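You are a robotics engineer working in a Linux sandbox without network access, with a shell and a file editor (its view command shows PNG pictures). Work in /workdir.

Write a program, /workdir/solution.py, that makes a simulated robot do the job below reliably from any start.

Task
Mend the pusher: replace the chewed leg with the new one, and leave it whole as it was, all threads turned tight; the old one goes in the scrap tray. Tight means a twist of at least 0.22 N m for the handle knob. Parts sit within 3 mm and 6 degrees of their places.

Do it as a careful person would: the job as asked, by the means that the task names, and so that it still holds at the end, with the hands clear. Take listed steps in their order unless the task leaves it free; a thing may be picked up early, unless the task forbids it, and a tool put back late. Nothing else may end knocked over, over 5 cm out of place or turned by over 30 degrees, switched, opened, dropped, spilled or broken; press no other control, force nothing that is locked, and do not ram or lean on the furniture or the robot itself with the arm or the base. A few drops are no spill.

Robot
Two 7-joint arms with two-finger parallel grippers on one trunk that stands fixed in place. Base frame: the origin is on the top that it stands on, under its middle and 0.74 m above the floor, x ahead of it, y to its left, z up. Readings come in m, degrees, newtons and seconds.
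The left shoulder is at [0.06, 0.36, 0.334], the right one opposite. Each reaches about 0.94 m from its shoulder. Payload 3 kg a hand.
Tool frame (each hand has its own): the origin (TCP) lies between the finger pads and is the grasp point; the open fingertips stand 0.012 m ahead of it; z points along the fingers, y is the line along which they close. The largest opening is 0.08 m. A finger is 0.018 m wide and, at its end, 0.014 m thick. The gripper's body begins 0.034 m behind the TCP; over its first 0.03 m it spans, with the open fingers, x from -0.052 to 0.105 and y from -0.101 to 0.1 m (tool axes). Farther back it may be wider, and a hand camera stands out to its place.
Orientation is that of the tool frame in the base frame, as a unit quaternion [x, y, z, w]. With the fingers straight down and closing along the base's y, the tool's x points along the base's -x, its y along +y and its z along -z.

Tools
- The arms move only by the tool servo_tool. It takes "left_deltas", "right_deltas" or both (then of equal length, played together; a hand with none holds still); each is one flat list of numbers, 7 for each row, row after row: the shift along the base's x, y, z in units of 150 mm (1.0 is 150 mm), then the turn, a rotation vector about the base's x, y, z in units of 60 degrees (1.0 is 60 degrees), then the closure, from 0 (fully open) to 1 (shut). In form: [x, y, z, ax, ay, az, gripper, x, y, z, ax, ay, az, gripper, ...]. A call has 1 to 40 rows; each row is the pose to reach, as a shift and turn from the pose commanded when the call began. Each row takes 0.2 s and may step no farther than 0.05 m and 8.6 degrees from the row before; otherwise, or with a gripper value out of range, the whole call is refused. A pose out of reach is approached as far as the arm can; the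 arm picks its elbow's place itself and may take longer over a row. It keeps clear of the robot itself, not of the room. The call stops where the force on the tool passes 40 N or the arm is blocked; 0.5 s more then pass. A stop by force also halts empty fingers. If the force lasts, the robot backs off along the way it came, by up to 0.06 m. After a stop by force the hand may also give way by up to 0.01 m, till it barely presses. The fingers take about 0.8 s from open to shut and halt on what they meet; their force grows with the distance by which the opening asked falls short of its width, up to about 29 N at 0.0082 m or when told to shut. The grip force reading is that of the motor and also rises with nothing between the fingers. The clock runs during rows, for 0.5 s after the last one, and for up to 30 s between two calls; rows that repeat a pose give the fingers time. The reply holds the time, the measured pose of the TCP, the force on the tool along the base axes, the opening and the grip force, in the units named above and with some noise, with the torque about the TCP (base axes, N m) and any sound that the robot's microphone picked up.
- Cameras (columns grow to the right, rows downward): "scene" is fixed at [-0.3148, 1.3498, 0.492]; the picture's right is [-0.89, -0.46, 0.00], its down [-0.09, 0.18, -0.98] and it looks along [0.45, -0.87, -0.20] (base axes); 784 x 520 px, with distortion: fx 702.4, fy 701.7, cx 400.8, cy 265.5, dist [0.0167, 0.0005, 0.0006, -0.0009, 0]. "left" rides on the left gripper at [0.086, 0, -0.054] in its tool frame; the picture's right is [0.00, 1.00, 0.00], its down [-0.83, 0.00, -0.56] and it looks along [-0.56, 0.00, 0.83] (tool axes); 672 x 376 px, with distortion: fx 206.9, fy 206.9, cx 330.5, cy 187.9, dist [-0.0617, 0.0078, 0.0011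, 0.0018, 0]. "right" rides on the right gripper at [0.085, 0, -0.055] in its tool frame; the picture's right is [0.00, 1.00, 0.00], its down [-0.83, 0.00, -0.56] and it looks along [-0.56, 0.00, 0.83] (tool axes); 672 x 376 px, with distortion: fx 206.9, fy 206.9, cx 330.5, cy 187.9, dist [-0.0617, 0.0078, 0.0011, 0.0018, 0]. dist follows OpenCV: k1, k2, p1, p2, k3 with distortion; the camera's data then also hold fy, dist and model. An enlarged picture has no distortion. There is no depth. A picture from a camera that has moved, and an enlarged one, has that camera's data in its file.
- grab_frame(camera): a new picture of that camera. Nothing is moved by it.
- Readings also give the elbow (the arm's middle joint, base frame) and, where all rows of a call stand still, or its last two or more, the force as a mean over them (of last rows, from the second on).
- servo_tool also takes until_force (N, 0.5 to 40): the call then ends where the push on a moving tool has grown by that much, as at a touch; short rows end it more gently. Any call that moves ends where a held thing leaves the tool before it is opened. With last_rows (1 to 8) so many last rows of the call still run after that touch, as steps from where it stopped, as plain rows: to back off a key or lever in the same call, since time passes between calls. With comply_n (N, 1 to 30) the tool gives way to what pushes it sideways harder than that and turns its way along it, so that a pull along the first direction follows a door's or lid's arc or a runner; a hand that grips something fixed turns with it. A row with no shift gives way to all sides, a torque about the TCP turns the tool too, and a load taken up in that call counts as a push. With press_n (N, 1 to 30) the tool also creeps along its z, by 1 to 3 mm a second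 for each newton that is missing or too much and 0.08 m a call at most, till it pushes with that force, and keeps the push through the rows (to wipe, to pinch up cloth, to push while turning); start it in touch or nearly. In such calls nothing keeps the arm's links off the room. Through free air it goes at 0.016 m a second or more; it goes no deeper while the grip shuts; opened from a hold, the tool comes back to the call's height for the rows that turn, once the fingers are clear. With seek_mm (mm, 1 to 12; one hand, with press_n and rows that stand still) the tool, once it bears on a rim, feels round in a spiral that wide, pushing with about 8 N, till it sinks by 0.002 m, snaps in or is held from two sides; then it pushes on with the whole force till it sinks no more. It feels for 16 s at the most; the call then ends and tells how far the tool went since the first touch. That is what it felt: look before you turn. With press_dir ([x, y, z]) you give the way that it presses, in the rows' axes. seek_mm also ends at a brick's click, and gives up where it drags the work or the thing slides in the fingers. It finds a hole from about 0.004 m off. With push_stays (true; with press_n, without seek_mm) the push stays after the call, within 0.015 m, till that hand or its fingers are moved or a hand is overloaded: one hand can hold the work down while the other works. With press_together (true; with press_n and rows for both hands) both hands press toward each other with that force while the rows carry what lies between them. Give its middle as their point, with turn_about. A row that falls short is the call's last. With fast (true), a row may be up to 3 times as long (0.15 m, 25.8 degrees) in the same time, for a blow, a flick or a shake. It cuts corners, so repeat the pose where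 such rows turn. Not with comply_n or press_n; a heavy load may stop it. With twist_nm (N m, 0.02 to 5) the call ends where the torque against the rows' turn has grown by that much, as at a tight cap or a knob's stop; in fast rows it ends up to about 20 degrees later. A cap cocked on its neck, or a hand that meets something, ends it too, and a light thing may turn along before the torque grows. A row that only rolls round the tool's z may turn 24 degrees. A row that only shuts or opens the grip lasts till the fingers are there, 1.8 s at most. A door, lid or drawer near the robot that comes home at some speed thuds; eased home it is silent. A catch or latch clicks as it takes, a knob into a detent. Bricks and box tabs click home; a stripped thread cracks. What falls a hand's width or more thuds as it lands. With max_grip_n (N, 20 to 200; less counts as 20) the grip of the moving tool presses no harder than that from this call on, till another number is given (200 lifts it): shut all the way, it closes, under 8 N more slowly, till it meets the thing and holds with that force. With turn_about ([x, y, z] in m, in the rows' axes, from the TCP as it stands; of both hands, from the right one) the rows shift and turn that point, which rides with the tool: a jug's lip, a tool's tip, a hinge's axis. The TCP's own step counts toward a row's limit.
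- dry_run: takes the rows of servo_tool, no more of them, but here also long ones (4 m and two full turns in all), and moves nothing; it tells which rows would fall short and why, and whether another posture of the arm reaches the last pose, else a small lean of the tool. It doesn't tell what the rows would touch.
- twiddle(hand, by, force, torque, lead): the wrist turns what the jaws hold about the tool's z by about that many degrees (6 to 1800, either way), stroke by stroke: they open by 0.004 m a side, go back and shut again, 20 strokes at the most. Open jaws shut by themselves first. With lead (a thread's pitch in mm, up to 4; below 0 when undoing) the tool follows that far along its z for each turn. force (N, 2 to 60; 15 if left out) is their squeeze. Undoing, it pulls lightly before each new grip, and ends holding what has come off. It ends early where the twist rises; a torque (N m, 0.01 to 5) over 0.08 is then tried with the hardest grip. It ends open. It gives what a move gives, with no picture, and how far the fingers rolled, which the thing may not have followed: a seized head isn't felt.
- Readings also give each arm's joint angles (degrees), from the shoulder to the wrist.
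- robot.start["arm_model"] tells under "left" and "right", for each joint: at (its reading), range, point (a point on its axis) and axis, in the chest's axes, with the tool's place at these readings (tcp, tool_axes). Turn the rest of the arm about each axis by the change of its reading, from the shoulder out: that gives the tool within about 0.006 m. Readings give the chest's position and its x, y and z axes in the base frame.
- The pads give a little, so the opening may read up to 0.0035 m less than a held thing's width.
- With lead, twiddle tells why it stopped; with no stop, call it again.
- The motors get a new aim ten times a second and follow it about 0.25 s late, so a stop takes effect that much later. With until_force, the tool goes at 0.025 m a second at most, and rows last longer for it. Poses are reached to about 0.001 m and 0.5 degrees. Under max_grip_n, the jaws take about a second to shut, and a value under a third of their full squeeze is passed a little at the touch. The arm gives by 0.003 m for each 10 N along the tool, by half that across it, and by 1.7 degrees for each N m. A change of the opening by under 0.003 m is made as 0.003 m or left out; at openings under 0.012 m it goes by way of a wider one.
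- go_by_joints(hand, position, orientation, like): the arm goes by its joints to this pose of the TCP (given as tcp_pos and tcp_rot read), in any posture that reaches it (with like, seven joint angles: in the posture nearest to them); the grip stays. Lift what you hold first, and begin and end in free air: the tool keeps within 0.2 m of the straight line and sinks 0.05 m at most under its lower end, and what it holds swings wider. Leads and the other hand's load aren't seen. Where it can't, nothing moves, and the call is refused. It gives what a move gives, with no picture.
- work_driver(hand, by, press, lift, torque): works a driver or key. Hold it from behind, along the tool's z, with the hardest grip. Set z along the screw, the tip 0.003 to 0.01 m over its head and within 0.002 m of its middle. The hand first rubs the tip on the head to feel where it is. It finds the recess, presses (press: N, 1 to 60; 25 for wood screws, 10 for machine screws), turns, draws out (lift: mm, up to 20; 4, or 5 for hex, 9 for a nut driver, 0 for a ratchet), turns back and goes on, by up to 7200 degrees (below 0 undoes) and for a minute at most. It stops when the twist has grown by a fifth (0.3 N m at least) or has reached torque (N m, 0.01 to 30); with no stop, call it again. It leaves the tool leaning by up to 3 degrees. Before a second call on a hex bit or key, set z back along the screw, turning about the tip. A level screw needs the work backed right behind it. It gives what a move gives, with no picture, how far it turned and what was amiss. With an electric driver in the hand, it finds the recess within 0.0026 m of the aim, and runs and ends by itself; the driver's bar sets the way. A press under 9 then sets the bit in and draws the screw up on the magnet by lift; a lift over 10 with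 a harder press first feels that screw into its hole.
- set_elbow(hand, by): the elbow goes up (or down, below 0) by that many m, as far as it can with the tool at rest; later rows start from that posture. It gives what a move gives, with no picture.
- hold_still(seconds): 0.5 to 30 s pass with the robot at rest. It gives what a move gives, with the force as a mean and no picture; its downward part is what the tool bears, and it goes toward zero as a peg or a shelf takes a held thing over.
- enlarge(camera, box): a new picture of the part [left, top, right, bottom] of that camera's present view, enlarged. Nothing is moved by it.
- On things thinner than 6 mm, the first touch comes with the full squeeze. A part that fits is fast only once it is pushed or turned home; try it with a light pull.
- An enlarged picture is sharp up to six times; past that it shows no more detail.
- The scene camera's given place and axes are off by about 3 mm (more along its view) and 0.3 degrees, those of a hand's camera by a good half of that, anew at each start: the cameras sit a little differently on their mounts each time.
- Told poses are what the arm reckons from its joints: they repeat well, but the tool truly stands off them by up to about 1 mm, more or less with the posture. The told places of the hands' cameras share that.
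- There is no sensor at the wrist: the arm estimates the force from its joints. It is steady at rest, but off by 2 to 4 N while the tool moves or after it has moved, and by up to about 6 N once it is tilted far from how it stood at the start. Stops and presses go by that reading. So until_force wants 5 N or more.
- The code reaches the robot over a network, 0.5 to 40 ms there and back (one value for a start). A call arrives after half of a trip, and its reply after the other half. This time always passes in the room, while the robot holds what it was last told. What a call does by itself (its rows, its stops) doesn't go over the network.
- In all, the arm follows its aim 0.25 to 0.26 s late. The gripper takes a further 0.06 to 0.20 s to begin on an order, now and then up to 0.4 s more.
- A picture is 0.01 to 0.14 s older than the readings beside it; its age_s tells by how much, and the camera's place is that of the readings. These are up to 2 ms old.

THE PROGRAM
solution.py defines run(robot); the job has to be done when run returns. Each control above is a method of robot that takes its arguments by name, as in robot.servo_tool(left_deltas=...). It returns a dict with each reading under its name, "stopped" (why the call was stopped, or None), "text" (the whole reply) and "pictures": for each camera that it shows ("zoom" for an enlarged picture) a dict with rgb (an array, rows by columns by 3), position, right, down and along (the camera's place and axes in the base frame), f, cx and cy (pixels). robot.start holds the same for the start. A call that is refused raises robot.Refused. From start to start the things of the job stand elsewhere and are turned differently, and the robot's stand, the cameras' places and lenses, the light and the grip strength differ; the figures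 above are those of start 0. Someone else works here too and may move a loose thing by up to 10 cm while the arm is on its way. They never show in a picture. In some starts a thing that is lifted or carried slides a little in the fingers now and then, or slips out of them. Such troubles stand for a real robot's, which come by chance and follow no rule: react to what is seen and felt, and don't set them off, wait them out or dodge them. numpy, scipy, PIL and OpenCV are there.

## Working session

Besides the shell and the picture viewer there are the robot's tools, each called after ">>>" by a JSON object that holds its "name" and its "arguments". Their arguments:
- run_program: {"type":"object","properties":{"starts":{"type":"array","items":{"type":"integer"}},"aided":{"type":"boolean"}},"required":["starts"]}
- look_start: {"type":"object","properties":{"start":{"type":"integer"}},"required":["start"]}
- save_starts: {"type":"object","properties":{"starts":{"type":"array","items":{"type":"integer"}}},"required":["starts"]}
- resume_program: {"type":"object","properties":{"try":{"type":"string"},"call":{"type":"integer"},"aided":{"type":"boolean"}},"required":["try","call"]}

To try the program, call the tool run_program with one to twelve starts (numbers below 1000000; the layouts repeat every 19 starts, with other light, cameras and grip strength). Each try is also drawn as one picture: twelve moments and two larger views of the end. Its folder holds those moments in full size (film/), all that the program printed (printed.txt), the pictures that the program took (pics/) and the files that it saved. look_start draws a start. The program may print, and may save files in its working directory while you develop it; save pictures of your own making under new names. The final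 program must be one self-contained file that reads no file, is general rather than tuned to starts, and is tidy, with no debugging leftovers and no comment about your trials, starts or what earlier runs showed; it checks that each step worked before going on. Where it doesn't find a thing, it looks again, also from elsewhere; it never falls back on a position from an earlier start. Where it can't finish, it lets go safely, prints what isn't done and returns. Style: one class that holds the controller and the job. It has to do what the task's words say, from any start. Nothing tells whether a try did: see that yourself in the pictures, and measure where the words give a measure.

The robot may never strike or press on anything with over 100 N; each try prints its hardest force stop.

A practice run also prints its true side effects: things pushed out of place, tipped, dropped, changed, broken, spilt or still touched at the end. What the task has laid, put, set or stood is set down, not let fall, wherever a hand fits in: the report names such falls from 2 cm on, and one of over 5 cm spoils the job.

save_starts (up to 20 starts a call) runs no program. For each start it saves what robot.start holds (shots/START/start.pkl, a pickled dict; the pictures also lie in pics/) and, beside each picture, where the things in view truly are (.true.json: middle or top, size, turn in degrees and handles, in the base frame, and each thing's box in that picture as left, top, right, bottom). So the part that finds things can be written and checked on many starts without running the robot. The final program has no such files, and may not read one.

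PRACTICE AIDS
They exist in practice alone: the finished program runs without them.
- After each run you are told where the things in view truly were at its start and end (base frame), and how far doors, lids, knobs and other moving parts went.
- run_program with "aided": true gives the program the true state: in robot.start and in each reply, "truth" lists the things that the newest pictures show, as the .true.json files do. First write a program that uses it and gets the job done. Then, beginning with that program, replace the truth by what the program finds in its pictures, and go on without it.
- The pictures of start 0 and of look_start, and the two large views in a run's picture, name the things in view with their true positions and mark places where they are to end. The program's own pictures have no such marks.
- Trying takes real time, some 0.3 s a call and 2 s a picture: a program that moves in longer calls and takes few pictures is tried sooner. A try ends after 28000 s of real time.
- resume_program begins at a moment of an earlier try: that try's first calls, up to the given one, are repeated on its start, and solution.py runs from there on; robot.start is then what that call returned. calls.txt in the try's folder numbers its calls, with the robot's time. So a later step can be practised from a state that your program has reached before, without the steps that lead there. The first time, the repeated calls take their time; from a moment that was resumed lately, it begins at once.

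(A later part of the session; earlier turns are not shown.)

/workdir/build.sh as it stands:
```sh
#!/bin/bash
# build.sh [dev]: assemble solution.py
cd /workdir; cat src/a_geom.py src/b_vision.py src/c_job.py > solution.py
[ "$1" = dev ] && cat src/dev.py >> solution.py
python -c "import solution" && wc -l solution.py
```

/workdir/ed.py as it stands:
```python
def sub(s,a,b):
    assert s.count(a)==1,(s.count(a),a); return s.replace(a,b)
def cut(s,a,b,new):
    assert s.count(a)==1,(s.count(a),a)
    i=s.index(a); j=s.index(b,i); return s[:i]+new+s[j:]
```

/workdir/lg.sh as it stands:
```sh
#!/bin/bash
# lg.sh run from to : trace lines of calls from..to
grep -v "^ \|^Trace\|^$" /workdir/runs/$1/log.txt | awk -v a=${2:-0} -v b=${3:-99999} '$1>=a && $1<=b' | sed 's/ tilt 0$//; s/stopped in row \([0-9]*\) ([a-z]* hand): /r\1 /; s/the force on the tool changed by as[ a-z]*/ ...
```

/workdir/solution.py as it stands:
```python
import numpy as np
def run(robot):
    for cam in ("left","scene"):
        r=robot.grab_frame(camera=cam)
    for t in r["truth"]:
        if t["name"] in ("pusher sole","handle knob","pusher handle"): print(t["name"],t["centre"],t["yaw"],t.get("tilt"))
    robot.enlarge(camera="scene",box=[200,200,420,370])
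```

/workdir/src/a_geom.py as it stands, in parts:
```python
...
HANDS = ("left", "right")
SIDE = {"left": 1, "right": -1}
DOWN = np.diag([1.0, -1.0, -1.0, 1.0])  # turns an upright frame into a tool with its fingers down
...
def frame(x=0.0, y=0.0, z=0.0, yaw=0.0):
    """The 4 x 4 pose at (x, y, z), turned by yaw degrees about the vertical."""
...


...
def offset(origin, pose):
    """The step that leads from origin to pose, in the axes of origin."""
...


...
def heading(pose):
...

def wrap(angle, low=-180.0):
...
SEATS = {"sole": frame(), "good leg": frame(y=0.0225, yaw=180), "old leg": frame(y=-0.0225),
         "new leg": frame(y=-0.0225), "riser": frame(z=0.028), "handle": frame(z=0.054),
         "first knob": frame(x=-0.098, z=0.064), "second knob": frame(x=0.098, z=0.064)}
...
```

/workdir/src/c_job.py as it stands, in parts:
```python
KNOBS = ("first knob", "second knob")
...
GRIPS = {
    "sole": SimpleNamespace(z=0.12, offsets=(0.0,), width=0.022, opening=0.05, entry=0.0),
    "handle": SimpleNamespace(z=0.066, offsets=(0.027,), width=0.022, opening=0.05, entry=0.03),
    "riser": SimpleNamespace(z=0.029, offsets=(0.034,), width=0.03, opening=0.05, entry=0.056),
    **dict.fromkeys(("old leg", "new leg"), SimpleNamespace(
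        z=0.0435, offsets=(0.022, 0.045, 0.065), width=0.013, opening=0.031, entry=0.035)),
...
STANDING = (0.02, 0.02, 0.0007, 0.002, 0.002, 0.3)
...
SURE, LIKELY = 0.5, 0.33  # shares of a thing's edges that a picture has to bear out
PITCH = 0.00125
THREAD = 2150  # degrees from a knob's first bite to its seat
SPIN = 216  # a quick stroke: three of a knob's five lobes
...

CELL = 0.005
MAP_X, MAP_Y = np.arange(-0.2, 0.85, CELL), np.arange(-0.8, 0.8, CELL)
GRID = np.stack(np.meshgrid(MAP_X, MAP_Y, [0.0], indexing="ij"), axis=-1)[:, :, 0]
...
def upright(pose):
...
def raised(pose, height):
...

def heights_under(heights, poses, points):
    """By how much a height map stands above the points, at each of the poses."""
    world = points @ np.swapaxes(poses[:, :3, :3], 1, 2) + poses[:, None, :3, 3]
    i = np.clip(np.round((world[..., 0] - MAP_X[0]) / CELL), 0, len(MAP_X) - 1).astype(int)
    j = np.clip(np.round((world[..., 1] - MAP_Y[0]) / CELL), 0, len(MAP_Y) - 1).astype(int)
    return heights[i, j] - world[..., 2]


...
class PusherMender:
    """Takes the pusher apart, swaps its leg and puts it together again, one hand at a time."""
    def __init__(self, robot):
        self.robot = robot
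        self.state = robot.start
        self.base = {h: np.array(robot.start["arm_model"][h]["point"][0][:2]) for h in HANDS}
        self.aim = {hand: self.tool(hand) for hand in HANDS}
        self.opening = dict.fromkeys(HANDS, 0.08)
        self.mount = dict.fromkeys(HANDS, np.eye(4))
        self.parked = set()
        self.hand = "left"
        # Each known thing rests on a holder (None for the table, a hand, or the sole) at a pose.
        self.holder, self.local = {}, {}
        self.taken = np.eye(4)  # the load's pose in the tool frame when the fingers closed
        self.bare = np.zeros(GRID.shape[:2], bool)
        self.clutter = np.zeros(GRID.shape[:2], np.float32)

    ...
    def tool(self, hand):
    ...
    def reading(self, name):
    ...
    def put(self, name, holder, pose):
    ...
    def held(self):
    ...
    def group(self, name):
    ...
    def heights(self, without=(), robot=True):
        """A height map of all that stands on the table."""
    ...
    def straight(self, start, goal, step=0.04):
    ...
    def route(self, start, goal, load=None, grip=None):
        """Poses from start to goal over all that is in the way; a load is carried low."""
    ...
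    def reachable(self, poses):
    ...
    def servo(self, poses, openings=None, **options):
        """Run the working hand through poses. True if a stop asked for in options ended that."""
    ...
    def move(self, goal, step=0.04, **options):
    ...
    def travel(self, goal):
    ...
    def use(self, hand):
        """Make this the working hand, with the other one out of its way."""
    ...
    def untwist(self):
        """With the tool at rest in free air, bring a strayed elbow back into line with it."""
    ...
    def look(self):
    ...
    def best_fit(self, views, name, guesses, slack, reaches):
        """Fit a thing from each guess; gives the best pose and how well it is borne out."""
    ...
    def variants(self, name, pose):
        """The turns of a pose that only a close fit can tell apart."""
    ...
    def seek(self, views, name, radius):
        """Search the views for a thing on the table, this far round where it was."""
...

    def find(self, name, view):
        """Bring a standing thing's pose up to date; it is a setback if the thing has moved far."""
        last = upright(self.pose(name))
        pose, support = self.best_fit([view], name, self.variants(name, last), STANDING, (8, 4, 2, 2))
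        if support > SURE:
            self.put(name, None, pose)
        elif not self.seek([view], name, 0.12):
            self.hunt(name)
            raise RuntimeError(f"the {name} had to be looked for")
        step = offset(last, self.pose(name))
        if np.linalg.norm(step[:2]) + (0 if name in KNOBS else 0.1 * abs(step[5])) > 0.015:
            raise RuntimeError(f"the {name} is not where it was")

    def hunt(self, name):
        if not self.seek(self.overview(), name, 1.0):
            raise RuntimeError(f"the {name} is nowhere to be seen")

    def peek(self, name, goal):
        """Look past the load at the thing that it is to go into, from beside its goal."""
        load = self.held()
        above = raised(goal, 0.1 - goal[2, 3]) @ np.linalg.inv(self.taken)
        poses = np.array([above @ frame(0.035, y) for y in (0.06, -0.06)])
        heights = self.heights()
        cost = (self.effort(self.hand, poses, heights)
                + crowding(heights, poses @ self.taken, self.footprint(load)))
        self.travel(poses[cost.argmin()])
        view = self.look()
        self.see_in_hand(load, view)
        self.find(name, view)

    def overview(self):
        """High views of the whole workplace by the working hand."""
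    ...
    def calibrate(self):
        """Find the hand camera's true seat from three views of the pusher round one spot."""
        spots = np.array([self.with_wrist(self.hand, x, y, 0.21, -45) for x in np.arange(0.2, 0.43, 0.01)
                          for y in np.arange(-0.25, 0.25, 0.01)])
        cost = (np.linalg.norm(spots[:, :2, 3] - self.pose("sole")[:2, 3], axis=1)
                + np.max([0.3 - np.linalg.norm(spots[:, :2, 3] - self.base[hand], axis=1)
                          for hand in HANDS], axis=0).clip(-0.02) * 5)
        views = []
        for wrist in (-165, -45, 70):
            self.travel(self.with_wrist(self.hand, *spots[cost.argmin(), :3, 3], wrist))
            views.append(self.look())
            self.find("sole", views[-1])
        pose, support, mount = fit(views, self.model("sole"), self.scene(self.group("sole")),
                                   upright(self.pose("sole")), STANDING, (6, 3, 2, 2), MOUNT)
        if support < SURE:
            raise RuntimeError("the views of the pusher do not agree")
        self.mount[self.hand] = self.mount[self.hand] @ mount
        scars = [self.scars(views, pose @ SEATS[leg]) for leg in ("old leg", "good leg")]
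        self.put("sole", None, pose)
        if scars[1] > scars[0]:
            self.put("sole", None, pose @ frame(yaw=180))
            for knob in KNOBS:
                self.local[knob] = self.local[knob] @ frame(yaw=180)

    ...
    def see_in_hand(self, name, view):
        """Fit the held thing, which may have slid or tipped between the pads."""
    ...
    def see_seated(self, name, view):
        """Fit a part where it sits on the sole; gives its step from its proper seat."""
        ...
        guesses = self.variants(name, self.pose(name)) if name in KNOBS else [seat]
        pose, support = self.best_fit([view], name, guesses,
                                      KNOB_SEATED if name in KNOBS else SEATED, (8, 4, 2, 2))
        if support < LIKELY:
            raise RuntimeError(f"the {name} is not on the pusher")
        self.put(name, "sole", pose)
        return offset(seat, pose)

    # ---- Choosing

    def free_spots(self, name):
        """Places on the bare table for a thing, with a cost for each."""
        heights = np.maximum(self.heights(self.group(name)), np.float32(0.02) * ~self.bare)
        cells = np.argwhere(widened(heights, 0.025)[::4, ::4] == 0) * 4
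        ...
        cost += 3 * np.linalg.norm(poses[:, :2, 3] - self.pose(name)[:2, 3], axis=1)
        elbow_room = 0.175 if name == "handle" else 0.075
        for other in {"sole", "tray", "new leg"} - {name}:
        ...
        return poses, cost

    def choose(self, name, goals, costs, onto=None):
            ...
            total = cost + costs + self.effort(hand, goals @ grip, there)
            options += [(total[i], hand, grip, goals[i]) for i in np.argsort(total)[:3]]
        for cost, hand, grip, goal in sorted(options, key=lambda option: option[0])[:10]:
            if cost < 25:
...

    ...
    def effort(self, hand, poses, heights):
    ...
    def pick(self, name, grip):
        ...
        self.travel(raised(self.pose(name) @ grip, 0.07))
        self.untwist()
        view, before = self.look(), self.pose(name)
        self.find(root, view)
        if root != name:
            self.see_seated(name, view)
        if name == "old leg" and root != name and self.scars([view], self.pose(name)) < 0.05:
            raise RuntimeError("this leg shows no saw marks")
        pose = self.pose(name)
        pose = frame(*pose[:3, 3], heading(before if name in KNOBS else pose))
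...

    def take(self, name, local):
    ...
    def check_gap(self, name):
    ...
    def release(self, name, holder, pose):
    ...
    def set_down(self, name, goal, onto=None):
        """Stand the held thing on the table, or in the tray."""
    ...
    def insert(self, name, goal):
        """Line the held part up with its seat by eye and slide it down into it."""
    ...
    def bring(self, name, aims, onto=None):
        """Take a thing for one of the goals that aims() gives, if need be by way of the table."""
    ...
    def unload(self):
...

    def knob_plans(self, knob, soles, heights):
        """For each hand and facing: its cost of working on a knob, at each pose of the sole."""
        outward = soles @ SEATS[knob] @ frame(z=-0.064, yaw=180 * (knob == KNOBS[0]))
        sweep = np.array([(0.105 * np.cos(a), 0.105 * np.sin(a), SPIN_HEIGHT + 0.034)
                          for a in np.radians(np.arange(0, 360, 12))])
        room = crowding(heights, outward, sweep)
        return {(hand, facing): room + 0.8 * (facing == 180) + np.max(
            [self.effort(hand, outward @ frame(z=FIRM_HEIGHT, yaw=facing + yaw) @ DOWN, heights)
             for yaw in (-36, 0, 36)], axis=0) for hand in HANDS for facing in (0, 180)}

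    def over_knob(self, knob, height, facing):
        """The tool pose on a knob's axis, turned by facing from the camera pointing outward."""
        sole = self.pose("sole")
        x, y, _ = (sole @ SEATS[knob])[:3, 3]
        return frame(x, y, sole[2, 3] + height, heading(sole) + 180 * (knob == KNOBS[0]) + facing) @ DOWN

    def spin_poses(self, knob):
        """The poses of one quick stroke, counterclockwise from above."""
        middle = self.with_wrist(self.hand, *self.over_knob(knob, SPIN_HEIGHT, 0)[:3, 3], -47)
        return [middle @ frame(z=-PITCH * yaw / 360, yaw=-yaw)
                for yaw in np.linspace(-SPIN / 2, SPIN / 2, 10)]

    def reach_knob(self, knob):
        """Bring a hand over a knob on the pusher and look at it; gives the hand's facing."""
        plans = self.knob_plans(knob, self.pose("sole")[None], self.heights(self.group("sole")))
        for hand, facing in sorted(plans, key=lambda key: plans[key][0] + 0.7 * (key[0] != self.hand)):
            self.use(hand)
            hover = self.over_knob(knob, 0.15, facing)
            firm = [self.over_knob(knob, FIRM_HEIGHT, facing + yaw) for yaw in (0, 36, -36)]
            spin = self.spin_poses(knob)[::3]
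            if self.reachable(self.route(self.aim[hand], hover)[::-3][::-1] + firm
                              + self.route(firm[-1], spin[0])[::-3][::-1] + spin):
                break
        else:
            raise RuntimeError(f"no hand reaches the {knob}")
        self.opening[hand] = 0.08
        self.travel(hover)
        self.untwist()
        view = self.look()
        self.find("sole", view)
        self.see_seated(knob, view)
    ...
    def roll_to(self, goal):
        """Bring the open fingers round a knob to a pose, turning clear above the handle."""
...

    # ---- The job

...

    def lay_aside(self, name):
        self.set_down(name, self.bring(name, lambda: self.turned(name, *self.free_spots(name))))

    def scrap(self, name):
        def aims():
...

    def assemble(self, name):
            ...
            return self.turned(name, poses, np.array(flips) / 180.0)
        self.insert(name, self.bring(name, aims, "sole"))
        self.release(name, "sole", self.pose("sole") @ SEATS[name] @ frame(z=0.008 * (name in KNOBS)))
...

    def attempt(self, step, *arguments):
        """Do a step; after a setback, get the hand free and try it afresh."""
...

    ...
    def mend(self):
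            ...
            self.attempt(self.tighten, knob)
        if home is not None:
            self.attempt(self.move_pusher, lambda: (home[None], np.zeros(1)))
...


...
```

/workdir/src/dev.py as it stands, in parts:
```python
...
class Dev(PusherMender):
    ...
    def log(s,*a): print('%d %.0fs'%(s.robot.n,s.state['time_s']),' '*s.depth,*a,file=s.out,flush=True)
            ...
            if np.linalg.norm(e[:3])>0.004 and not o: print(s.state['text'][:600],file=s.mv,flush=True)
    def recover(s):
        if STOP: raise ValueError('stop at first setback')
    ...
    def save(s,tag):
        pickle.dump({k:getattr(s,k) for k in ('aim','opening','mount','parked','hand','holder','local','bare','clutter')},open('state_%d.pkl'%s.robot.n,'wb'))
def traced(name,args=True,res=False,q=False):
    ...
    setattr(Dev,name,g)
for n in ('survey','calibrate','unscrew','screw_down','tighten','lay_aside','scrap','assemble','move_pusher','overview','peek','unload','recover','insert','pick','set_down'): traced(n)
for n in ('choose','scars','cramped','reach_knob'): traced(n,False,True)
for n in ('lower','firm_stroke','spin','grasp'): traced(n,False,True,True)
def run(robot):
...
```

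View /workdir/tmp/s.png

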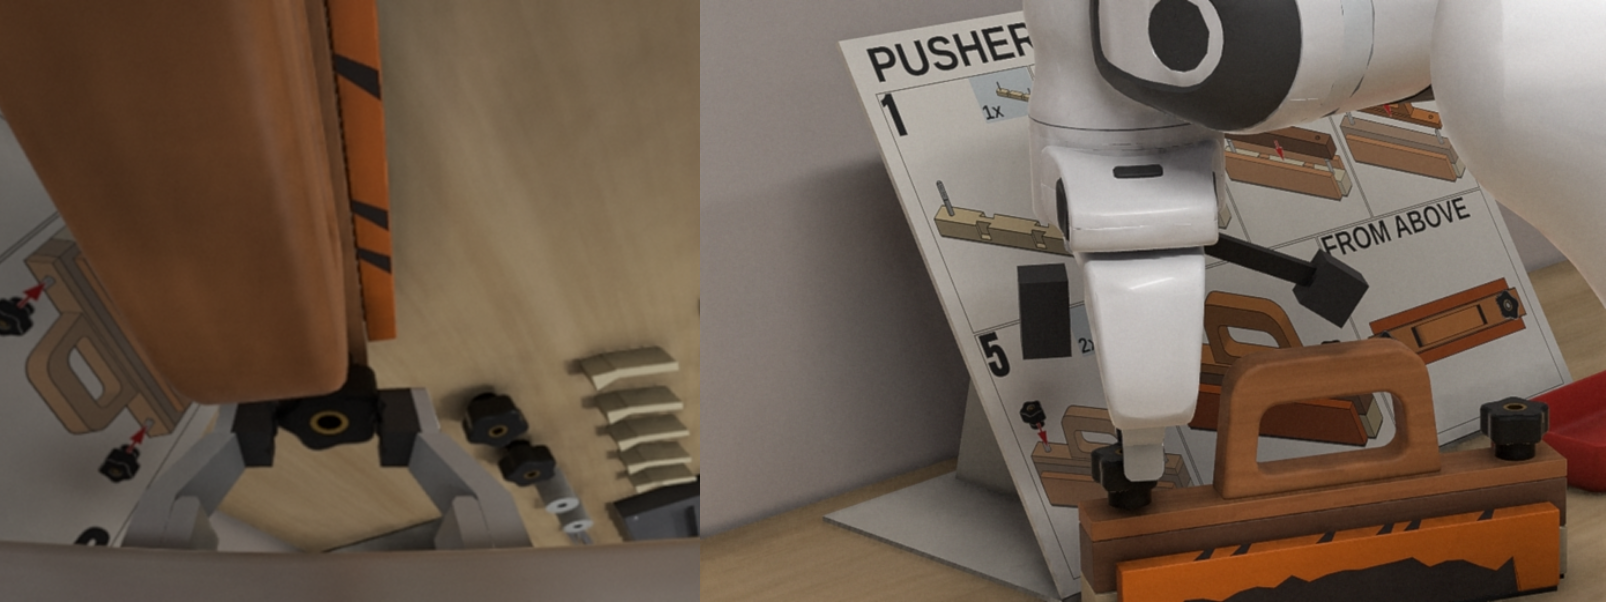

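```bash
cd /workdir
grep -h "reach_knob" runs/02*/log.txt | awk '{print $NF}' | sort | uniq -c; cat lay.py | head -30; cat vl.py; ls shots/1 shots/1/*
```

```text
     39 0.0
     28 180.0
      2 reach_knob
      2 self.reach_knob(knob)
import json,pickle,numpy as np
for s in range(19):
    d=pickle.load(open(f'shots/{s}/start.pkl','rb'))
    print('==',s,'L',d['left_tcp_pos'],d['left_tcp_rot'],'R',d['right_tcp_pos'],d['right_tcp_rot'],'scene',d['pictures']['scene']['position'], d['chest position'])
    seen={}
    for c in ('scene','left','right'):
        for t in json.load(open(f'shots/{s}/pics/000_{c}.true.json'))['things']:
            k=(t['name'],tuple(t.get('centre',t.get('top'))))
            seen.setdefault(k,[t,[]])[1].append(c[0])
    oth=set()
    for k,(t,c) in sorted(seen.items()):
        if k[0] in('pusher sole','leg','chewed leg','scrap tray','pusher leaflet'):
            print('   ',k[0],list(k[1]),t['size'],t['yaw'],''.join(c))
        else: oth.add(k[0])
    print('    ',oth-{'riser','pusher handle','handle knob','scrap'})
import os; os.environ['OMP_NUM_THREADS']='1'; os.environ['OPENBLAS_NUM_THREADS']='1'
exec(open('/workdir/src/a_geom.py').read()+open('/workdir/src/b_vision.py').read())
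from dl import logs,load,pic,rect,stack
import time,sys
def truth_poses(L):
    T={}
    for p in L:
        for t in p['truth']: T[t['name'],tuple(t.get('centre',()))]=t
    g=lambda n:[t for k,t in T.items() if k[0]==n]
    s=g('pusher sole')[-1]; S=frame(*s['centre'][:2],0,s['yaw'])
    P={n:S@SEATS[n] for n in SEATS if n!='new leg'}
    l=max(g('leg'),key=lambda t:np.linalg.norm(t['centre'][:2]-S[:2,3])); P['new leg']=frame(*l['centre'][:2],0,l['yaw'])@frame(y=-0.005)
    t=g('scrap tray')[-1]; P['tray']=frame(*t['centre'][:2],0,t['yaw'])
    return P
def V(p,mount=np.eye(4)): return make_view(p,p['tool'],p['gap'],mount)
def err(A,B,sym=360):
    o=offset(A,B); return '[%5.1f %5.1f %5.1f %5.1f]'%(*(o[:3]*1000),(heading(B)-heading(A)+sym/2)%sym-sym/2)
def overlay(view,moving,others=[],reach=3,k=2,crop=None):
    im=cv2.resize(view.rgb[...,::-1].astype(np.uint8),None,fx=k,fy=k,interpolation=cv2.INTER_CUBIC)
    im[cv2.resize(view.clear,None,fx=k,fy=k)<0.5]//=2
    sp,pull,miss,st=measure_edges(view,moving,others,reach); px=(project(view,sp)+0.5)*k-0.5
    for p,m,s in zip(px,miss,st): cv2.circle(im,(int(round(p[0]*4)),int(round(p[1]*4))),4,(0,255,0) if s>0.5 and abs(m)<1.2 else (255,0,255) if s>0.5 else (255,80,0),-1,cv2.LINE_AA,2)
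    if crop and len(px):
        c=((px.min(0)+px.max(0))/2).astype(int); return cv2.getRectSubPix(im,crop,(float(c[0]),float(c[1])))
    return im
ON=[0.02,0.02,0.0008,0.002,0.002,0.3]
PUSHER=[(SHAPES[n],SEATS[n]) for n in SEATS if n!='new leg']
shots/1/start.pkl

shots/1:
pics
start.pkl

shots/1/pics:
000_left.json
000_left.png
000_left.true.json
000_right.json
000_right.png
000_right.true.json
000_scene.json
000_scene.png
000_scene.true.json
```

```bash
cd /workdir && for r in 026_start0 026_start2 026_start6; do echo == $r; W=130 ./lg.sh $r 300 500 | grep "firm_stroke\|stop:\|tighten" | cut -c1-150; done
```

```text
== 026_start0
308 561s   < firm_stroke first knob [71.8376  0.    ] gap 0.0462 0.1 z 0.0871 q [ 80  23 -12 130   9  28 -46]
313 574s   < firm_stroke first knob [71.7686  0.    ] gap 0.0462 0.1 z 0.0866 q [ 78  23  -9 130   7  28 -44]
318 585s   < firm_stroke first knob [71.7231  0.    ] gap 0.0462 0.1 z 0.0877 q [ 75  23  -7 130   5  28 -43]
322 590s    stop: r7 the torque grew by the amount asked; th [0.2627 0.1379 0.0862] F [-0.5, -1.1, 2.3] Tz -0.07
323 595s   < firm_stroke first knob [25.0953  1.    ] gap 0.0462 0.1 z 0.0943 q [ 65  22   3 130  -2  29 -85]
327 600s    stop: r3 the torque grew by the amount asked; th [0.2635 0.1385 0.0865] F [-0.8, -1.5, 2.3] Tz -0.22
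328 602s   < firm_stroke first knob [2.9784 1.    ] gap 0.0462 0.1 z 0.0941 q [  59   22    8  129   -6   29 -105]
332 606s    stop: r2 the torque grew by the amount asked; th [0.264  0.1384 0.0864] F [-0.5, -2.4, 1.7] Tz -0.08
333 608s   < firm_stroke first knob [1.375 1.   ] gap 0.0456 0.0 z 0.0941 q [  58   22    9  130   -6   29 -106]
350 623s     stop: r6 touch [0.4195 0.0205 0.098 ] F [-0.9, -0.4, 0.6] Tz -0.04
370 683s  > tighten second knob r
380 702s   < firm_stroke second knob [71.793  0.   ] gap 0.0462 0.0 z 0.0869 q [ 69  22 -21 132  18  28 -73]
385 713s   < firm_stroke second knob [71.609  0.   ] gap 0.0462 0.1 z 0.0876 q [ 67  22 -19 132  15  28 -71]
390 725s   < firm_stroke second knob [71.7905  0.    ] gap 0.0456 0.1 z 0.0869 q [ 64  22 -16 133  13  26 -70]
394 731s    stop: r6 the torque grew by the amount asked; th [0.4207 0.0205 0.0863] F [-0.1, 1.0, 1.4] Tz -0.05
395 734s   < firm_stroke second knob [20.5278  1.    ] gap 0.0456 0.1 z 0.0937 q [  52   20   -6  133    4   28 -114]
399 739s    stop: r7 the torque grew by the amount asked; th [0.4223 0.0209 0.0845] F [-0.3, 0.9, 3.2] Tz -0.04
400 742s   < firm_stroke second knob [19.9438  1.    ] gap 0.0462 0.0 z 0.0923 q [  50   20   -4  132    3   27 -115]
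404 746s    stop: r8 the torque grew by the amount asked; th [0.4216 0.0206 0.0838] F [0.5, 0.6, 4.0] Tz 0.05
405 750s   < firm_stroke second knob [22.5267  1.    ] gap 0.0462 0.0 z 0.0917 q [  50   20   -3  132    2   27 -111]
== 026_start2
300 533s    stop: r6 the torque grew by the amount asked; th [0.1437 0.092  0.0855] F [-0.7, 0.1, 1.4] Tz -0.23
301 536s   < firm_stroke first knob [20.3666  1.    ] gap 0.0463 0.0 z 0.0926 q [ 67  13  11 145  -7  23 -78]
305 541s    stop: r4 the torque grew by the amount asked; th [0.1446 0.092  0.0853] F [-0.9, 1.8, -0.2] Tz -0.12
306 544s   < firm_stroke first knob [9.7436 1.    ] gap 0.0461 0.1 z 0.0935 q [ 64  13  14 145  -8  23 -87]
310 548s    stop: r5 the torque grew by the amount asked; th [0.1441 0.0918 0.0838] F [-1.7, -1.8, 2.1] Tz -0.35
311 551s   < firm_stroke first knob [15.8426  1.    ] gap 0.0461 0.2 z 0.0917 q [ 65  13  13 145  -8  23 -80]
328 566s     stop: r6 touch [ 0.3072 -0.0161  0.0979] F [1.1, 3.1, 0.1] Tz 0.02
348 625s  > tighten second knob r
358 644s   < firm_stroke second knob [71.8138  0.    ] gap 0.0463 0.0 z 0.0856 q [ 76  11 -20 152  11  18 -63]
363 655s   < firm_stroke second knob [72.067  0.   ] gap 0.0463 0.0 z 0.0865 q [ 72  10 -16 152   9  18 -61]
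368 668s   < firm_stroke second knob [72.0221  0.    ] gap 0.0463 0.2 z 0.0855 q [ 68  10 -12 152   6  18 -60]
372 673s    stop: r10 the torque grew by the amount asked; t [ 0.3079 -0.015   0.0835] F [0.3, 2.4, 1.8] Tz -0.21
373 678s   < firm_stroke second knob [37.0143  1.    ] gap 0.0461 0.0 z 0.0911 q [ 59   9  -4 152   1  19 -91]
377 682s    stop: r3 the torque grew by the amount asked; th [ 0.3076 -0.0139  0.0859] F [1.0, 4.3, -2.0] Tz -0.1
378 684s   < firm_stroke second knob [5.5028 1.    ] gap 0.0461 0.1 z 0.0931 q [  52    9    2  152   -2   20 -121]
382 688s    stop: r3 the torque grew by the amount asked; th [ 0.3081 -0.014   0.0854] F [1.8, 1.9, 0.3] Tz -0.07
383 691s   < firm_stroke second knob [5.3886 1.    ] gap 0.0461 0.1 z 0.0933 q [  52    9    3  152   -2   19 -121]
== 026_start6
303 529s  > tighten first knob l
313 546s   < firm_stroke first knob [71.6768  0.    ] gap 0.0466 0.1 z 0.0872 q [-23   3  32 163  -7  14 -80]
318 557s   < firm_stroke first knob [71.7749  0.    ] gap 0.0462 0.0 z 0.0884 q [-25   3  33 163  -9  15 -78]
323 569s   < firm_stroke first knob [71.8762  0.    ] gap 0.0459 0.0 z 0.0881 q [-27   3  36 163  -6  14 -80]
327 574s    stop: r10 the torque grew by the amount asked; th [0.4165 0.2967 0.0857] F [0.9, -1.1, 0.7] Tz -0.32
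328 579s   < firm_stroke first knob [33.8757  1.    ] gap 0.0459 0.1 z 0.0937 q [-23   2  32 163  -4  16 -44]
332 584s    stop: r3 the torque grew by the amount asked; the [0.4154 0.2953 0.0853] F [-2.7, -1.3, 2.4] Tz -0.21
333 586s   < firm_stroke first knob [4.475 1.   ] gap 0.0459 0.0 z 0.0923 q [-21   2  30 163  -4  15 -14]
337 590s    stop: r3 the torque grew by the amount asked; the [0.4161 0.2944 0.0859] F [-3.7, -0.6, 4.3] Tz -0.43
338 592s   < firm_stroke first knob [4.0027 1.    ] gap 0.0459 0.0 z 0.0937 q [-21   2  31 163  -2  16 -16]
358 609s     stop: r5 touch [0.5204 0.1255 0.0977] F [-0.9, 0.7, 0.9] Tz -0.07
378 668s  > tighten second knob l
388 686s   < firm_stroke second knob [71.987  0.   ] gap 0.0462 0.1 z 0.0857 q [ -4  23  28 134 -24  28 -51]
393 698s   < firm_stroke second knob [72.2331  0.    ] gap 0.0462 0.0 z 0.0866 q [ -5  23  29 134 -23  28 -52]
398 709s   < firm_stroke second knob [71.8751  0.    ] gap 0.0462 0.0 z 0.0861 q [ -4  23  29 134 -23  28 -52]
402 715s    stop: r12 the torque grew by the amount asked; th [0.5197 0.1262 0.0836] F [1.5, 1.5, 0.9] Tz -0.32
403 720s   < firm_stroke second knob [39.8303  1.    ] gap 0.0459 0.1 z 0.0916 q [  2  21  23 134 -17  28 -23]
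407 725s    stop: r4 the torque grew by the amount asked; the [0.5213 0.1271 0.0855] F [-0.9, 0.0, 0.3] Tz -0.32
408 728s   < firm_stroke second knob [10.5123  1.    ] gap 0.0459 0.0 z 0.093 q [  8  20  18 134 -13  27   2]
412 731s    stop: r6 the torque grew by the amount asked; the [0.5223 0.1277 0.0849] F [1.4, 0.0, 0.2] Tz -0.29
413 734s   < firm_stroke second knob [19.8954  1.    ] gap 0.0455 0.1 z 0.0932 q [  6  20  19 134 -15  27  -5]
```

```bash
cd /workdir && cat src/a_geom.py src/b_vision.py src/c_job.py > solution.py && cat >> solution.py <<'EOF'

def run(robot):
    robot.start.setdefault("arm_model", {h: {"point": [[0.06, 0.36*SIDE[h], 0]]} for h in HANDS})
    m=PusherMender(robot); m.hand="left"; m.opening["left"]=0.046
    x,y=0.4728,0.2963
    for rel in (54,62,70,90,126,118,110,150,165,180):
        m.roll_to(frame(x,y,0.102,60.2+rel)@DOWN)
        st=m.move(frame(x,y,0.076,60.2+rel)@DOWN,0.002,until_force=6)
        print(rel,st,m.reading("tcp_pos"),m.reading("contact_force"),m.reading("ft_torque"))
        m.move(frame(x,y,0.102,60.2+rel)@DOWN)
    r=robot.grab_frame(camera="scene")
EOF
```

```text
(no output)
```

>>> {"name": "resume_program", "arguments": {"try": "026_start6", "call": 44, "aided": true}}

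```text
start 6: the program ran to its end; ended at 125 s after 41 calls; force stops 0; side effects: none; picture: runs/028_start6/film.png
truly, at the start (base frame, m): pusher sole middle [0.425, 0.211, 0.039], turned -120.0 degrees; leg middle [0.307, -0.243, 0.022], turned -87.0 degrees; leg middle [0.44, 0.203, 0.022], turned 60.0 degrees; riser middle [0.425, 0.211, 0.041], turned -120.0 degrees; pusher handle middle [0.425, 0.211, 0.092], turned -120.0 degrees; handle knob middle [0.473, 0.296, 0.076], turned -120.0 degrees; handle knob middle [0.376, 0.126, 0.076], turned -120.0 degrees; chewed leg middle [0.41, 0.22, 0.022], turned -120.0 degrees; scrap top [0.455, -0.12, 0.004], turned -90.0 degrees; pusher leaflet middle [0.624, 0.095, 0.133], turned -89.0 degrees; clamp knob middle [0.45, 0.452, 0.013], turned -70.0 degrees; clamp knob middle [0.45, 0.527, 0.013], turned -90.0 degrees; feather middle [0.358, 0.468, 0.008], turned -90.0 degrees; feather middle [0.359, 0.516, 0.008], turned -93.0 degrees; scrap tray middle [0.455, -0.12, 0.015], turned -90.0 degrees; spacer middle [0.445, 0.595, 0.014], turned -90.0 degrees
truly, at the end (base frame, m): pusher sole middle [0.425, 0.211, 0.039], turned -120.0 degrees; leg middle [0.307, -0.243, 0.022], turned -87.0 degrees; leg middle [0.44, 0.203, 0.022], turned 60.0 degrees; riser middle [0.425, 0.211, 0.041], turned -120.0 degrees; pusher handle middle [0.425, 0.211, 0.092], turned -120.0 degrees; handle knob middle [0.473, 0.296, 0.076], turned -120.0 degrees; handle knob middle [0.376, 0.126, 0.076], turned -120.0 degrees; chewed leg middle [0.41, 0.22, 0.022], turned -120.0 degrees; scrap top [0.455, -0.12, 0.004], turned -90.0 degrees; clamp knob middle [0.45, 0.452, 0.013], turned -70.0 degrees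; feather middle [0.358, 0.468, 0.008], turned -90.0 degrees; pusher leaflet middle [0.624, 0.095, 0.133], turned -89.0 degrees; clamp knob middle [0.45, 0.527, 0.013], turned -90.0 degrees; feather middle [0.359, 0.516, 0.008], turned -93.0 degrees; feather middle [0.275, 0.467, 0.008], turned -88.0 degrees; feather middle [0.358, 0.561, 0.008], turned -89.0 degrees
54 False [0.4732, 0.2966, 0.0763] [-1.2, 0.5, 0.6] [-0.09, 0.01, -0.06]
62 True [0.473, 0.2962, 0.0887] [-1.2, -0.8, 1.5] [0.01, -0.09, -0.14]
70 True [0.473, 0.2959, 0.0961] [-0.6, 0.3, 1.4] [-0.03, 0.05, -0.19]
90 True [0.4732, 0.2968, 0.0954] [-0.9, -0.1, -0.5] [-0.06, -0.21, -0.11]
126 True [0.4732, 0.2958, 0.0766] [0.6, 0.5, -0.2] [-0.01, -0.06, -0.04]
118 True [0.4736, 0.2965, 0.0887] [0.2, 1.4, 0.7] [-0.1, -0.12, -0.17]
110 True [0.4729, 0.2966, 0.096] [0.1, 0.5, 1.3] [-0.12, 0.03, -0.2]
150 True [0.4726, 0.2957, 0.0764] [-0.8, 0.1, 0.6] [-0.06, 0.07, -0.14]
165 False [0.474, 0.2966, 0.0763] [-1.7, 0.0, -0.1] [-0.03, -0.15, -0.06]
180 True [0.4737, 0.296, 0.0805] [-0.9, 0.4, 1.3] [-0.12, -0.05, -0.02]
```

```bash
cd /workdir && cp src/c_job.py tmp/c_job_026.py && python - <<'EOF'
from ed import *
s=open('src/c_job.py').read()
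s=cut(s,'THREAD = 2150','CELL = 0.005','''THREAD = 2150  # degrees from a knob's seat to the end of its thread
SWING = 54  # degrees that the hand can turn each way before its body meets the handle
TURNING_HEIGHT = 0.0225  # of the TCP over a knob's foot: the pads cover its whole head
TIGHT = 0.45  # N m, with the margin that the press and the coarse torque reading call for

''')
s=sub(s,'''        self.bare = np.zeros(GRID''','''        self.unwound = dict.fromkeys(KNOBS, 0.0)  # degrees from the seat
        self.lost = set()
        self.bare = np.zeros(GRID''')
s=cut(s,'    def find(self, name, view):','    def peek(','''    def find(self, name, view):
        """Bring a standing thing's pose up to date; it is a setback if the thing has moved far."""
        last = upright(self.pose(name))
        pose, support = self.best_fit([view], name, self.variants(name, last), STANDING, (8, 4, 2, 2))
        if support > (SURE if self.shift(name, last, pose) > 0.004 else LIKELY):
            self.put(name, None, pose)
        elif not self.seek([view], name, 0.12):
            self.lost.add(name)
            raise RuntimeError(f"the {name} is out of sight")
        if self.shift(name, last, self.pose(name)) > 0.015:
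            raise RuntimeError(f"the {name} is not where it was")

    def shift(self, name, before, after):
        """How far a thing's farthest moved point has gone between two standing poses."""
        step = offset(before, after)
        return np.linalg.norm(step[:2]) + (0 if name in KNOBS else 0.1 * abs(step[5]))

    def hunt(self):
        """Look over the whole workplace for what has got lost."""
        views = self.overview()
        self.lost = {name for name in sorted(self.lost) if not self.seek(views, name, 1.0)}
        if self.lost:
            raise RuntimeError(f"the {min(self.lost)} is nowhere to be seen")

''')
s=cut(s,'    def knob_plans(','    # ---- The job','''    def knob_plans(self, knob, soles, heights):
        """For each hand and facing: its cost of working on a knob, at each pose of the sole."""
        outward = soles @ SEATS[knob] @ frame(z=TURNING_HEIGHT, yaw=180 * (knob == KNOBS[0]))
        return {(hand, facing): 0.5 * (facing == 180) + np.max(
            [self.effort(hand, outward @ frame(yaw=facing + yaw) @ DOWN, heights)
             for yaw in np.linspace(-SWING, SWING, 7)], axis=0) for hand in HANDS for facing in (0, 180)}

    def over_knob(self, knob, turn):
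        """The tool pose for turning a knob, so many degrees from the camera pointing outward."""
        sole = self.pose("sole")
        x, y, z = (sole @ SEATS[knob])[:3, 3]
        z += TURNING_HEIGHT + PITCH * np.clip(self.unwound[knob], 0, THREAD) / 360
        return frame(x, y, z, heading(sole) + 180 * (knob == KNOBS[0]) + turn) @ DOWN

    def see_knob(self, knob):
        """Look at a knob on the pusher; where its height belies the count of turns, trust that."""
        view = self.look()
        self.find("sole", view)
        seen = 360 * self.see_seated(knob, view)[2] / PITCH
        if abs(seen - min(self.unwound[knob], THREAD)) > 600:
            self.unwound[knob] = np.clip(seen, 0, THREAD)

    def reach_knob(self, knob):
        """Bring the open fingers of a hand down round a knob; gives the hand's facing."""
        plans = self.knob_plans(knob, self.pose("sole")[None], self.heights(self.group("sole")))
        for hand, facing in sorted(plans, key=lambda key: plans[key][0] + 0.7 * (key[0] != self.hand)):
            self.use(hand)
            hover = raised(self.over_knob(knob, facing), 0.06)
            swing = [self.over_knob(knob, facing + yaw) for yaw in (0, SWING, 0, -SWING)]
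            if self.reachable(self.route(self.aim[hand], hover)[::-3][::-1] + swing):
                break
        else:
            raise RuntimeError(f"no hand reaches the {knob}")
        self.opening[hand] = 0.08
        self.travel(hover)
        self.untwist()
        self.see_knob(knob)
        self.opening[hand] = GRIPS[knob].opening
        self.move(raised(self.over_knob(knob, facing), 0.025))
        if self.move(self.over_knob(knob, facing), 0.005, until_force=9):
            raise RuntimeError(f"the fingers landed on the {knob}")
        return facing

    def stroke(self, knob, facing, sense):
        """Take a fresh hold on a knob and turn it; ends holding it, unless it is near its seat.

        Gives the degrees turned, and whether the knob resisted with the twist that counts as tight.
        """
        aim, opening = self.aim[self.hand], GRIPS[knob].opening
        back = self.over_knob(knob, facing - SWING * sense)
        level = frame(*back[:3, 3], heading(aim)) @ DOWN
        rows = [aim] + self.straight(aim, level) + helix(level, wrap(heading(back) - heading(aim)), 22, 0)
        self.servo(rows, [opening] * len(rows))
        self.see_knob(knob)
        # A lobe has to point straight at one of the pads, or the grip would squeeze the knob out.
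        skip = max(0, (sense * (heading(self.pose(knob)) + 90 - heading(back)) + 6) % 36 - 6)
        start = self.over_knob(knob, facing - (SWING - skip) * sense)
        rows = self.straight(self.aim[self.hand], start)
        self.servo(rows + [start], [opening] * len(rows) + [0])
        self.check_gap(knob)
        if self.unwound[knob] < 250:
            turned, resisted = self.firm_turn(knob, sense)
        else:
            turned, resisted = 2 * SWING - skip, False
            self.servo(helix(start, turned * sense, 22, PITCH))
        self.unwound[knob] += turned * sense
        self.local[knob] = self.local[knob] @ frame(z=PITCH * turned * sense / 360, yaw=turned * sense)
        return turned, resisted

    def firm_turn(self, knob, sense):
        """Turn the held knob by one lobe while pressing the pusher onto the table to hold it."""
        start, press = self.aim[self.hand], float(min(18, 0.56 * self.reading("grip_force")))
        self.servo([start] * 6, press_n=press)
        aim, stop = self.aim[self.hand], {"twist_nm": TIGHT} if sense < 0 else {}
        stopped = self.servo(helix(aim, 72 * sense, 4, 0), press_n=press, **stop)
        end = self.tool(self.hand)
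        # The press leaves the arm's aim some way below the tool, so this lift may come out short.
        with suppress(RuntimeError):
            self.servo([end, raised(end, 0.008)], [GRIPS[knob].opening] * 2)
        self.aim[self.hand] = self.tool(self.hand)
        if start[2, 3] - end[2, 3] > 0.005:
            raise RuntimeError(f"the {knob} slid between the pads")
        return abs(wrap(heading(end) - heading(aim))), stopped

    def unscrew(self, knob):
        facing = self.reach_knob(knob)
        for _ in range(36):
            self.stroke(knob, facing, 1)
            if self.unwound[knob] > THREAD + 150:
                self.take(knob, np.linalg.inv(frame(z=TURNING_HEIGHT) @ DOWN))
                self.move(raised(self.aim[self.hand], GRIPS[knob].entry), 0.005)
                self.see_in_hand(knob, self.look())
                return
        raise RuntimeError(f"the {knob} does not come off")

    def tighten(self, knob):
        facing, stalls = self.reach_knob(knob), 0
        for _ in range(40):
            turned, resisted = self.stroke(knob, facing, -1)
            stalls = stalls + 1 if resisted and turned < 30 else int(resisted)
            if stalls == 3:
                self.move(raised(self.over_knob(knob, facing), 0.06))
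                if self.check_seated(knob)[2] > 0.002:
                    raise RuntimeError(f"the {knob} has jammed above its seat")
                return
        raise RuntimeError(f"the {knob} does not come tight")

''')
s=sub(s,'''def heights_under(''','''def helix(pose, degrees, step, pitch):
    """Poses that turn a downward tool counterclockwise from above, rising by pitch each turn."""
    turns = np.linspace(0, degrees, int(np.ceil(abs(degrees) / step)) + 1)[1:]
    return [pose @ frame(z=-pitch * turn / 360, yaw=-turn) for turn in turns]


def heights_under(''')
s=sub(s,'''    # ---- Choosing
''','''    def check_seated(self, name):
        view = self.look()
        self.find("sole", view)
        return self.see_seated(name, view)

    # ---- Choosing
''')
s=sub(s,'''        view = self.look()
        self.find("sole", view)
        seen = 360 * self.see_seated(knob, view)[2] / PITCH
''','''        seen = 360 * self.check_seated(knob)[2] / PITCH
''')
s=sub(s,'''        elbow_room =''','''        cost += np.interp(np.linalg.norm(poses[:, :2, 3], axis=1), (0.15, 0.21, 0.26), (8, 1, 0))
        elbow_room =''')
s=sub(s,'''            options += [(total[i], hand, grip, goals[i]) for i in np.argsort(total)[:3]]
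        for cost, hand, grip, goal in sorted(options, key=lambda option: option[0])[:10]:''','''            options += [(total[i] + 2 * rank, hand, grip, goals[i])
                        for rank, i in enumerate(np.argsort(total)[:4])]
        for cost, hand, grip, goal in sorted(options, key=lambda option: option[0])[:16]:''')
s=cut(s,'    def lay_aside(','    def scrap(','''    def take_off(self, name):
        """Take a part off the pusher and stand it on the table."""
        if name in KNOBS and self.holder[name] == "sole":
            self.unscrew(name)
        if self.holder[name]:
            self.set_down(name, self.bring(name, lambda: self.turned(name, *self.free_spots(name))))

''')
s=cut(s,'        self.insert(name, self.bring(name, aims, "sole"))','    def attempt(','''        if self.holder[name] != "sole":
            self.insert(name, self.bring(name, aims, "sole"))
            seat = self.pose("sole") @ SEATS[name]
            if name in KNOBS:
                self.unwound[name] = THREAD
                seat = raised(seat, PITCH * THREAD / 360)
            self.release(name, "sole", seat)
        if name in KNOBS:
            self.tighten(name)
        elif np.linalg.norm(self.check_seated(name)[:3]) > 0.0028:
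            raise RuntimeError(f"the {name} is not right down in its seat")

''')
s=sub(s,'''        self.untwist()

    def mend(''','''        self.untwist()
        with suppress(RuntimeError):
            if self.lost and self.held():
                self.unload()
            if self.lost:
                self.hunt()

    def mend(''')
s=cut(s,'''        for knob in KNOBS:
            self.attempt(self.unscrew''','        if home is not None','''        for name in (*KNOBS, "handle", "riser"):
            self.attempt(self.take_off, name)
        self.attempt(self.scrap, "old leg")
        for name in ("new leg", "riser", "handle", *KNOBS):
            self.attempt(self.assemble, name)
''')
open('src/c_job.py','w').write(s)
d=open('src/dev.py').read()
d=sub(d,"'unscrew','screw_down','tighten','lay_aside'","'unscrew','tighten','take_off','hunt'")
d=sub(d,"for n in ('lower','firm_stroke','spin','grasp'): traced(n,False,True,True)","for n in ('lower','firm_turn','grasp'): traced(n,False,True,True)")
d=sub(d,"    def recover(s):","""    def stroke(s,knob,facing,sense):
        u=s.unwound[knob]; r=super().stroke(knob,facing,sense)
        p=s.shots[-1]; f=p['fits'][-1]; o=offset(f[5]['sole']@SEATS[knob],f[1])
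        s.log('< stroke %s u %.0f rise %.1f (%.1f) yaw %.1f turned %.0f %s gap %s'%(knob,u,o[2]*1000,u/288,np.degrees(o[5])%72,r[0],r[1],s.reading('finger_gap')))
        return r
    def recover(s):""")
d=sub(d,"'bare','clutter')","'bare','clutter','unwound','taken')")
open('src/dev.py','w').write(d)
EOF
./build.sh dev
```

```text
1324 solution.py
```

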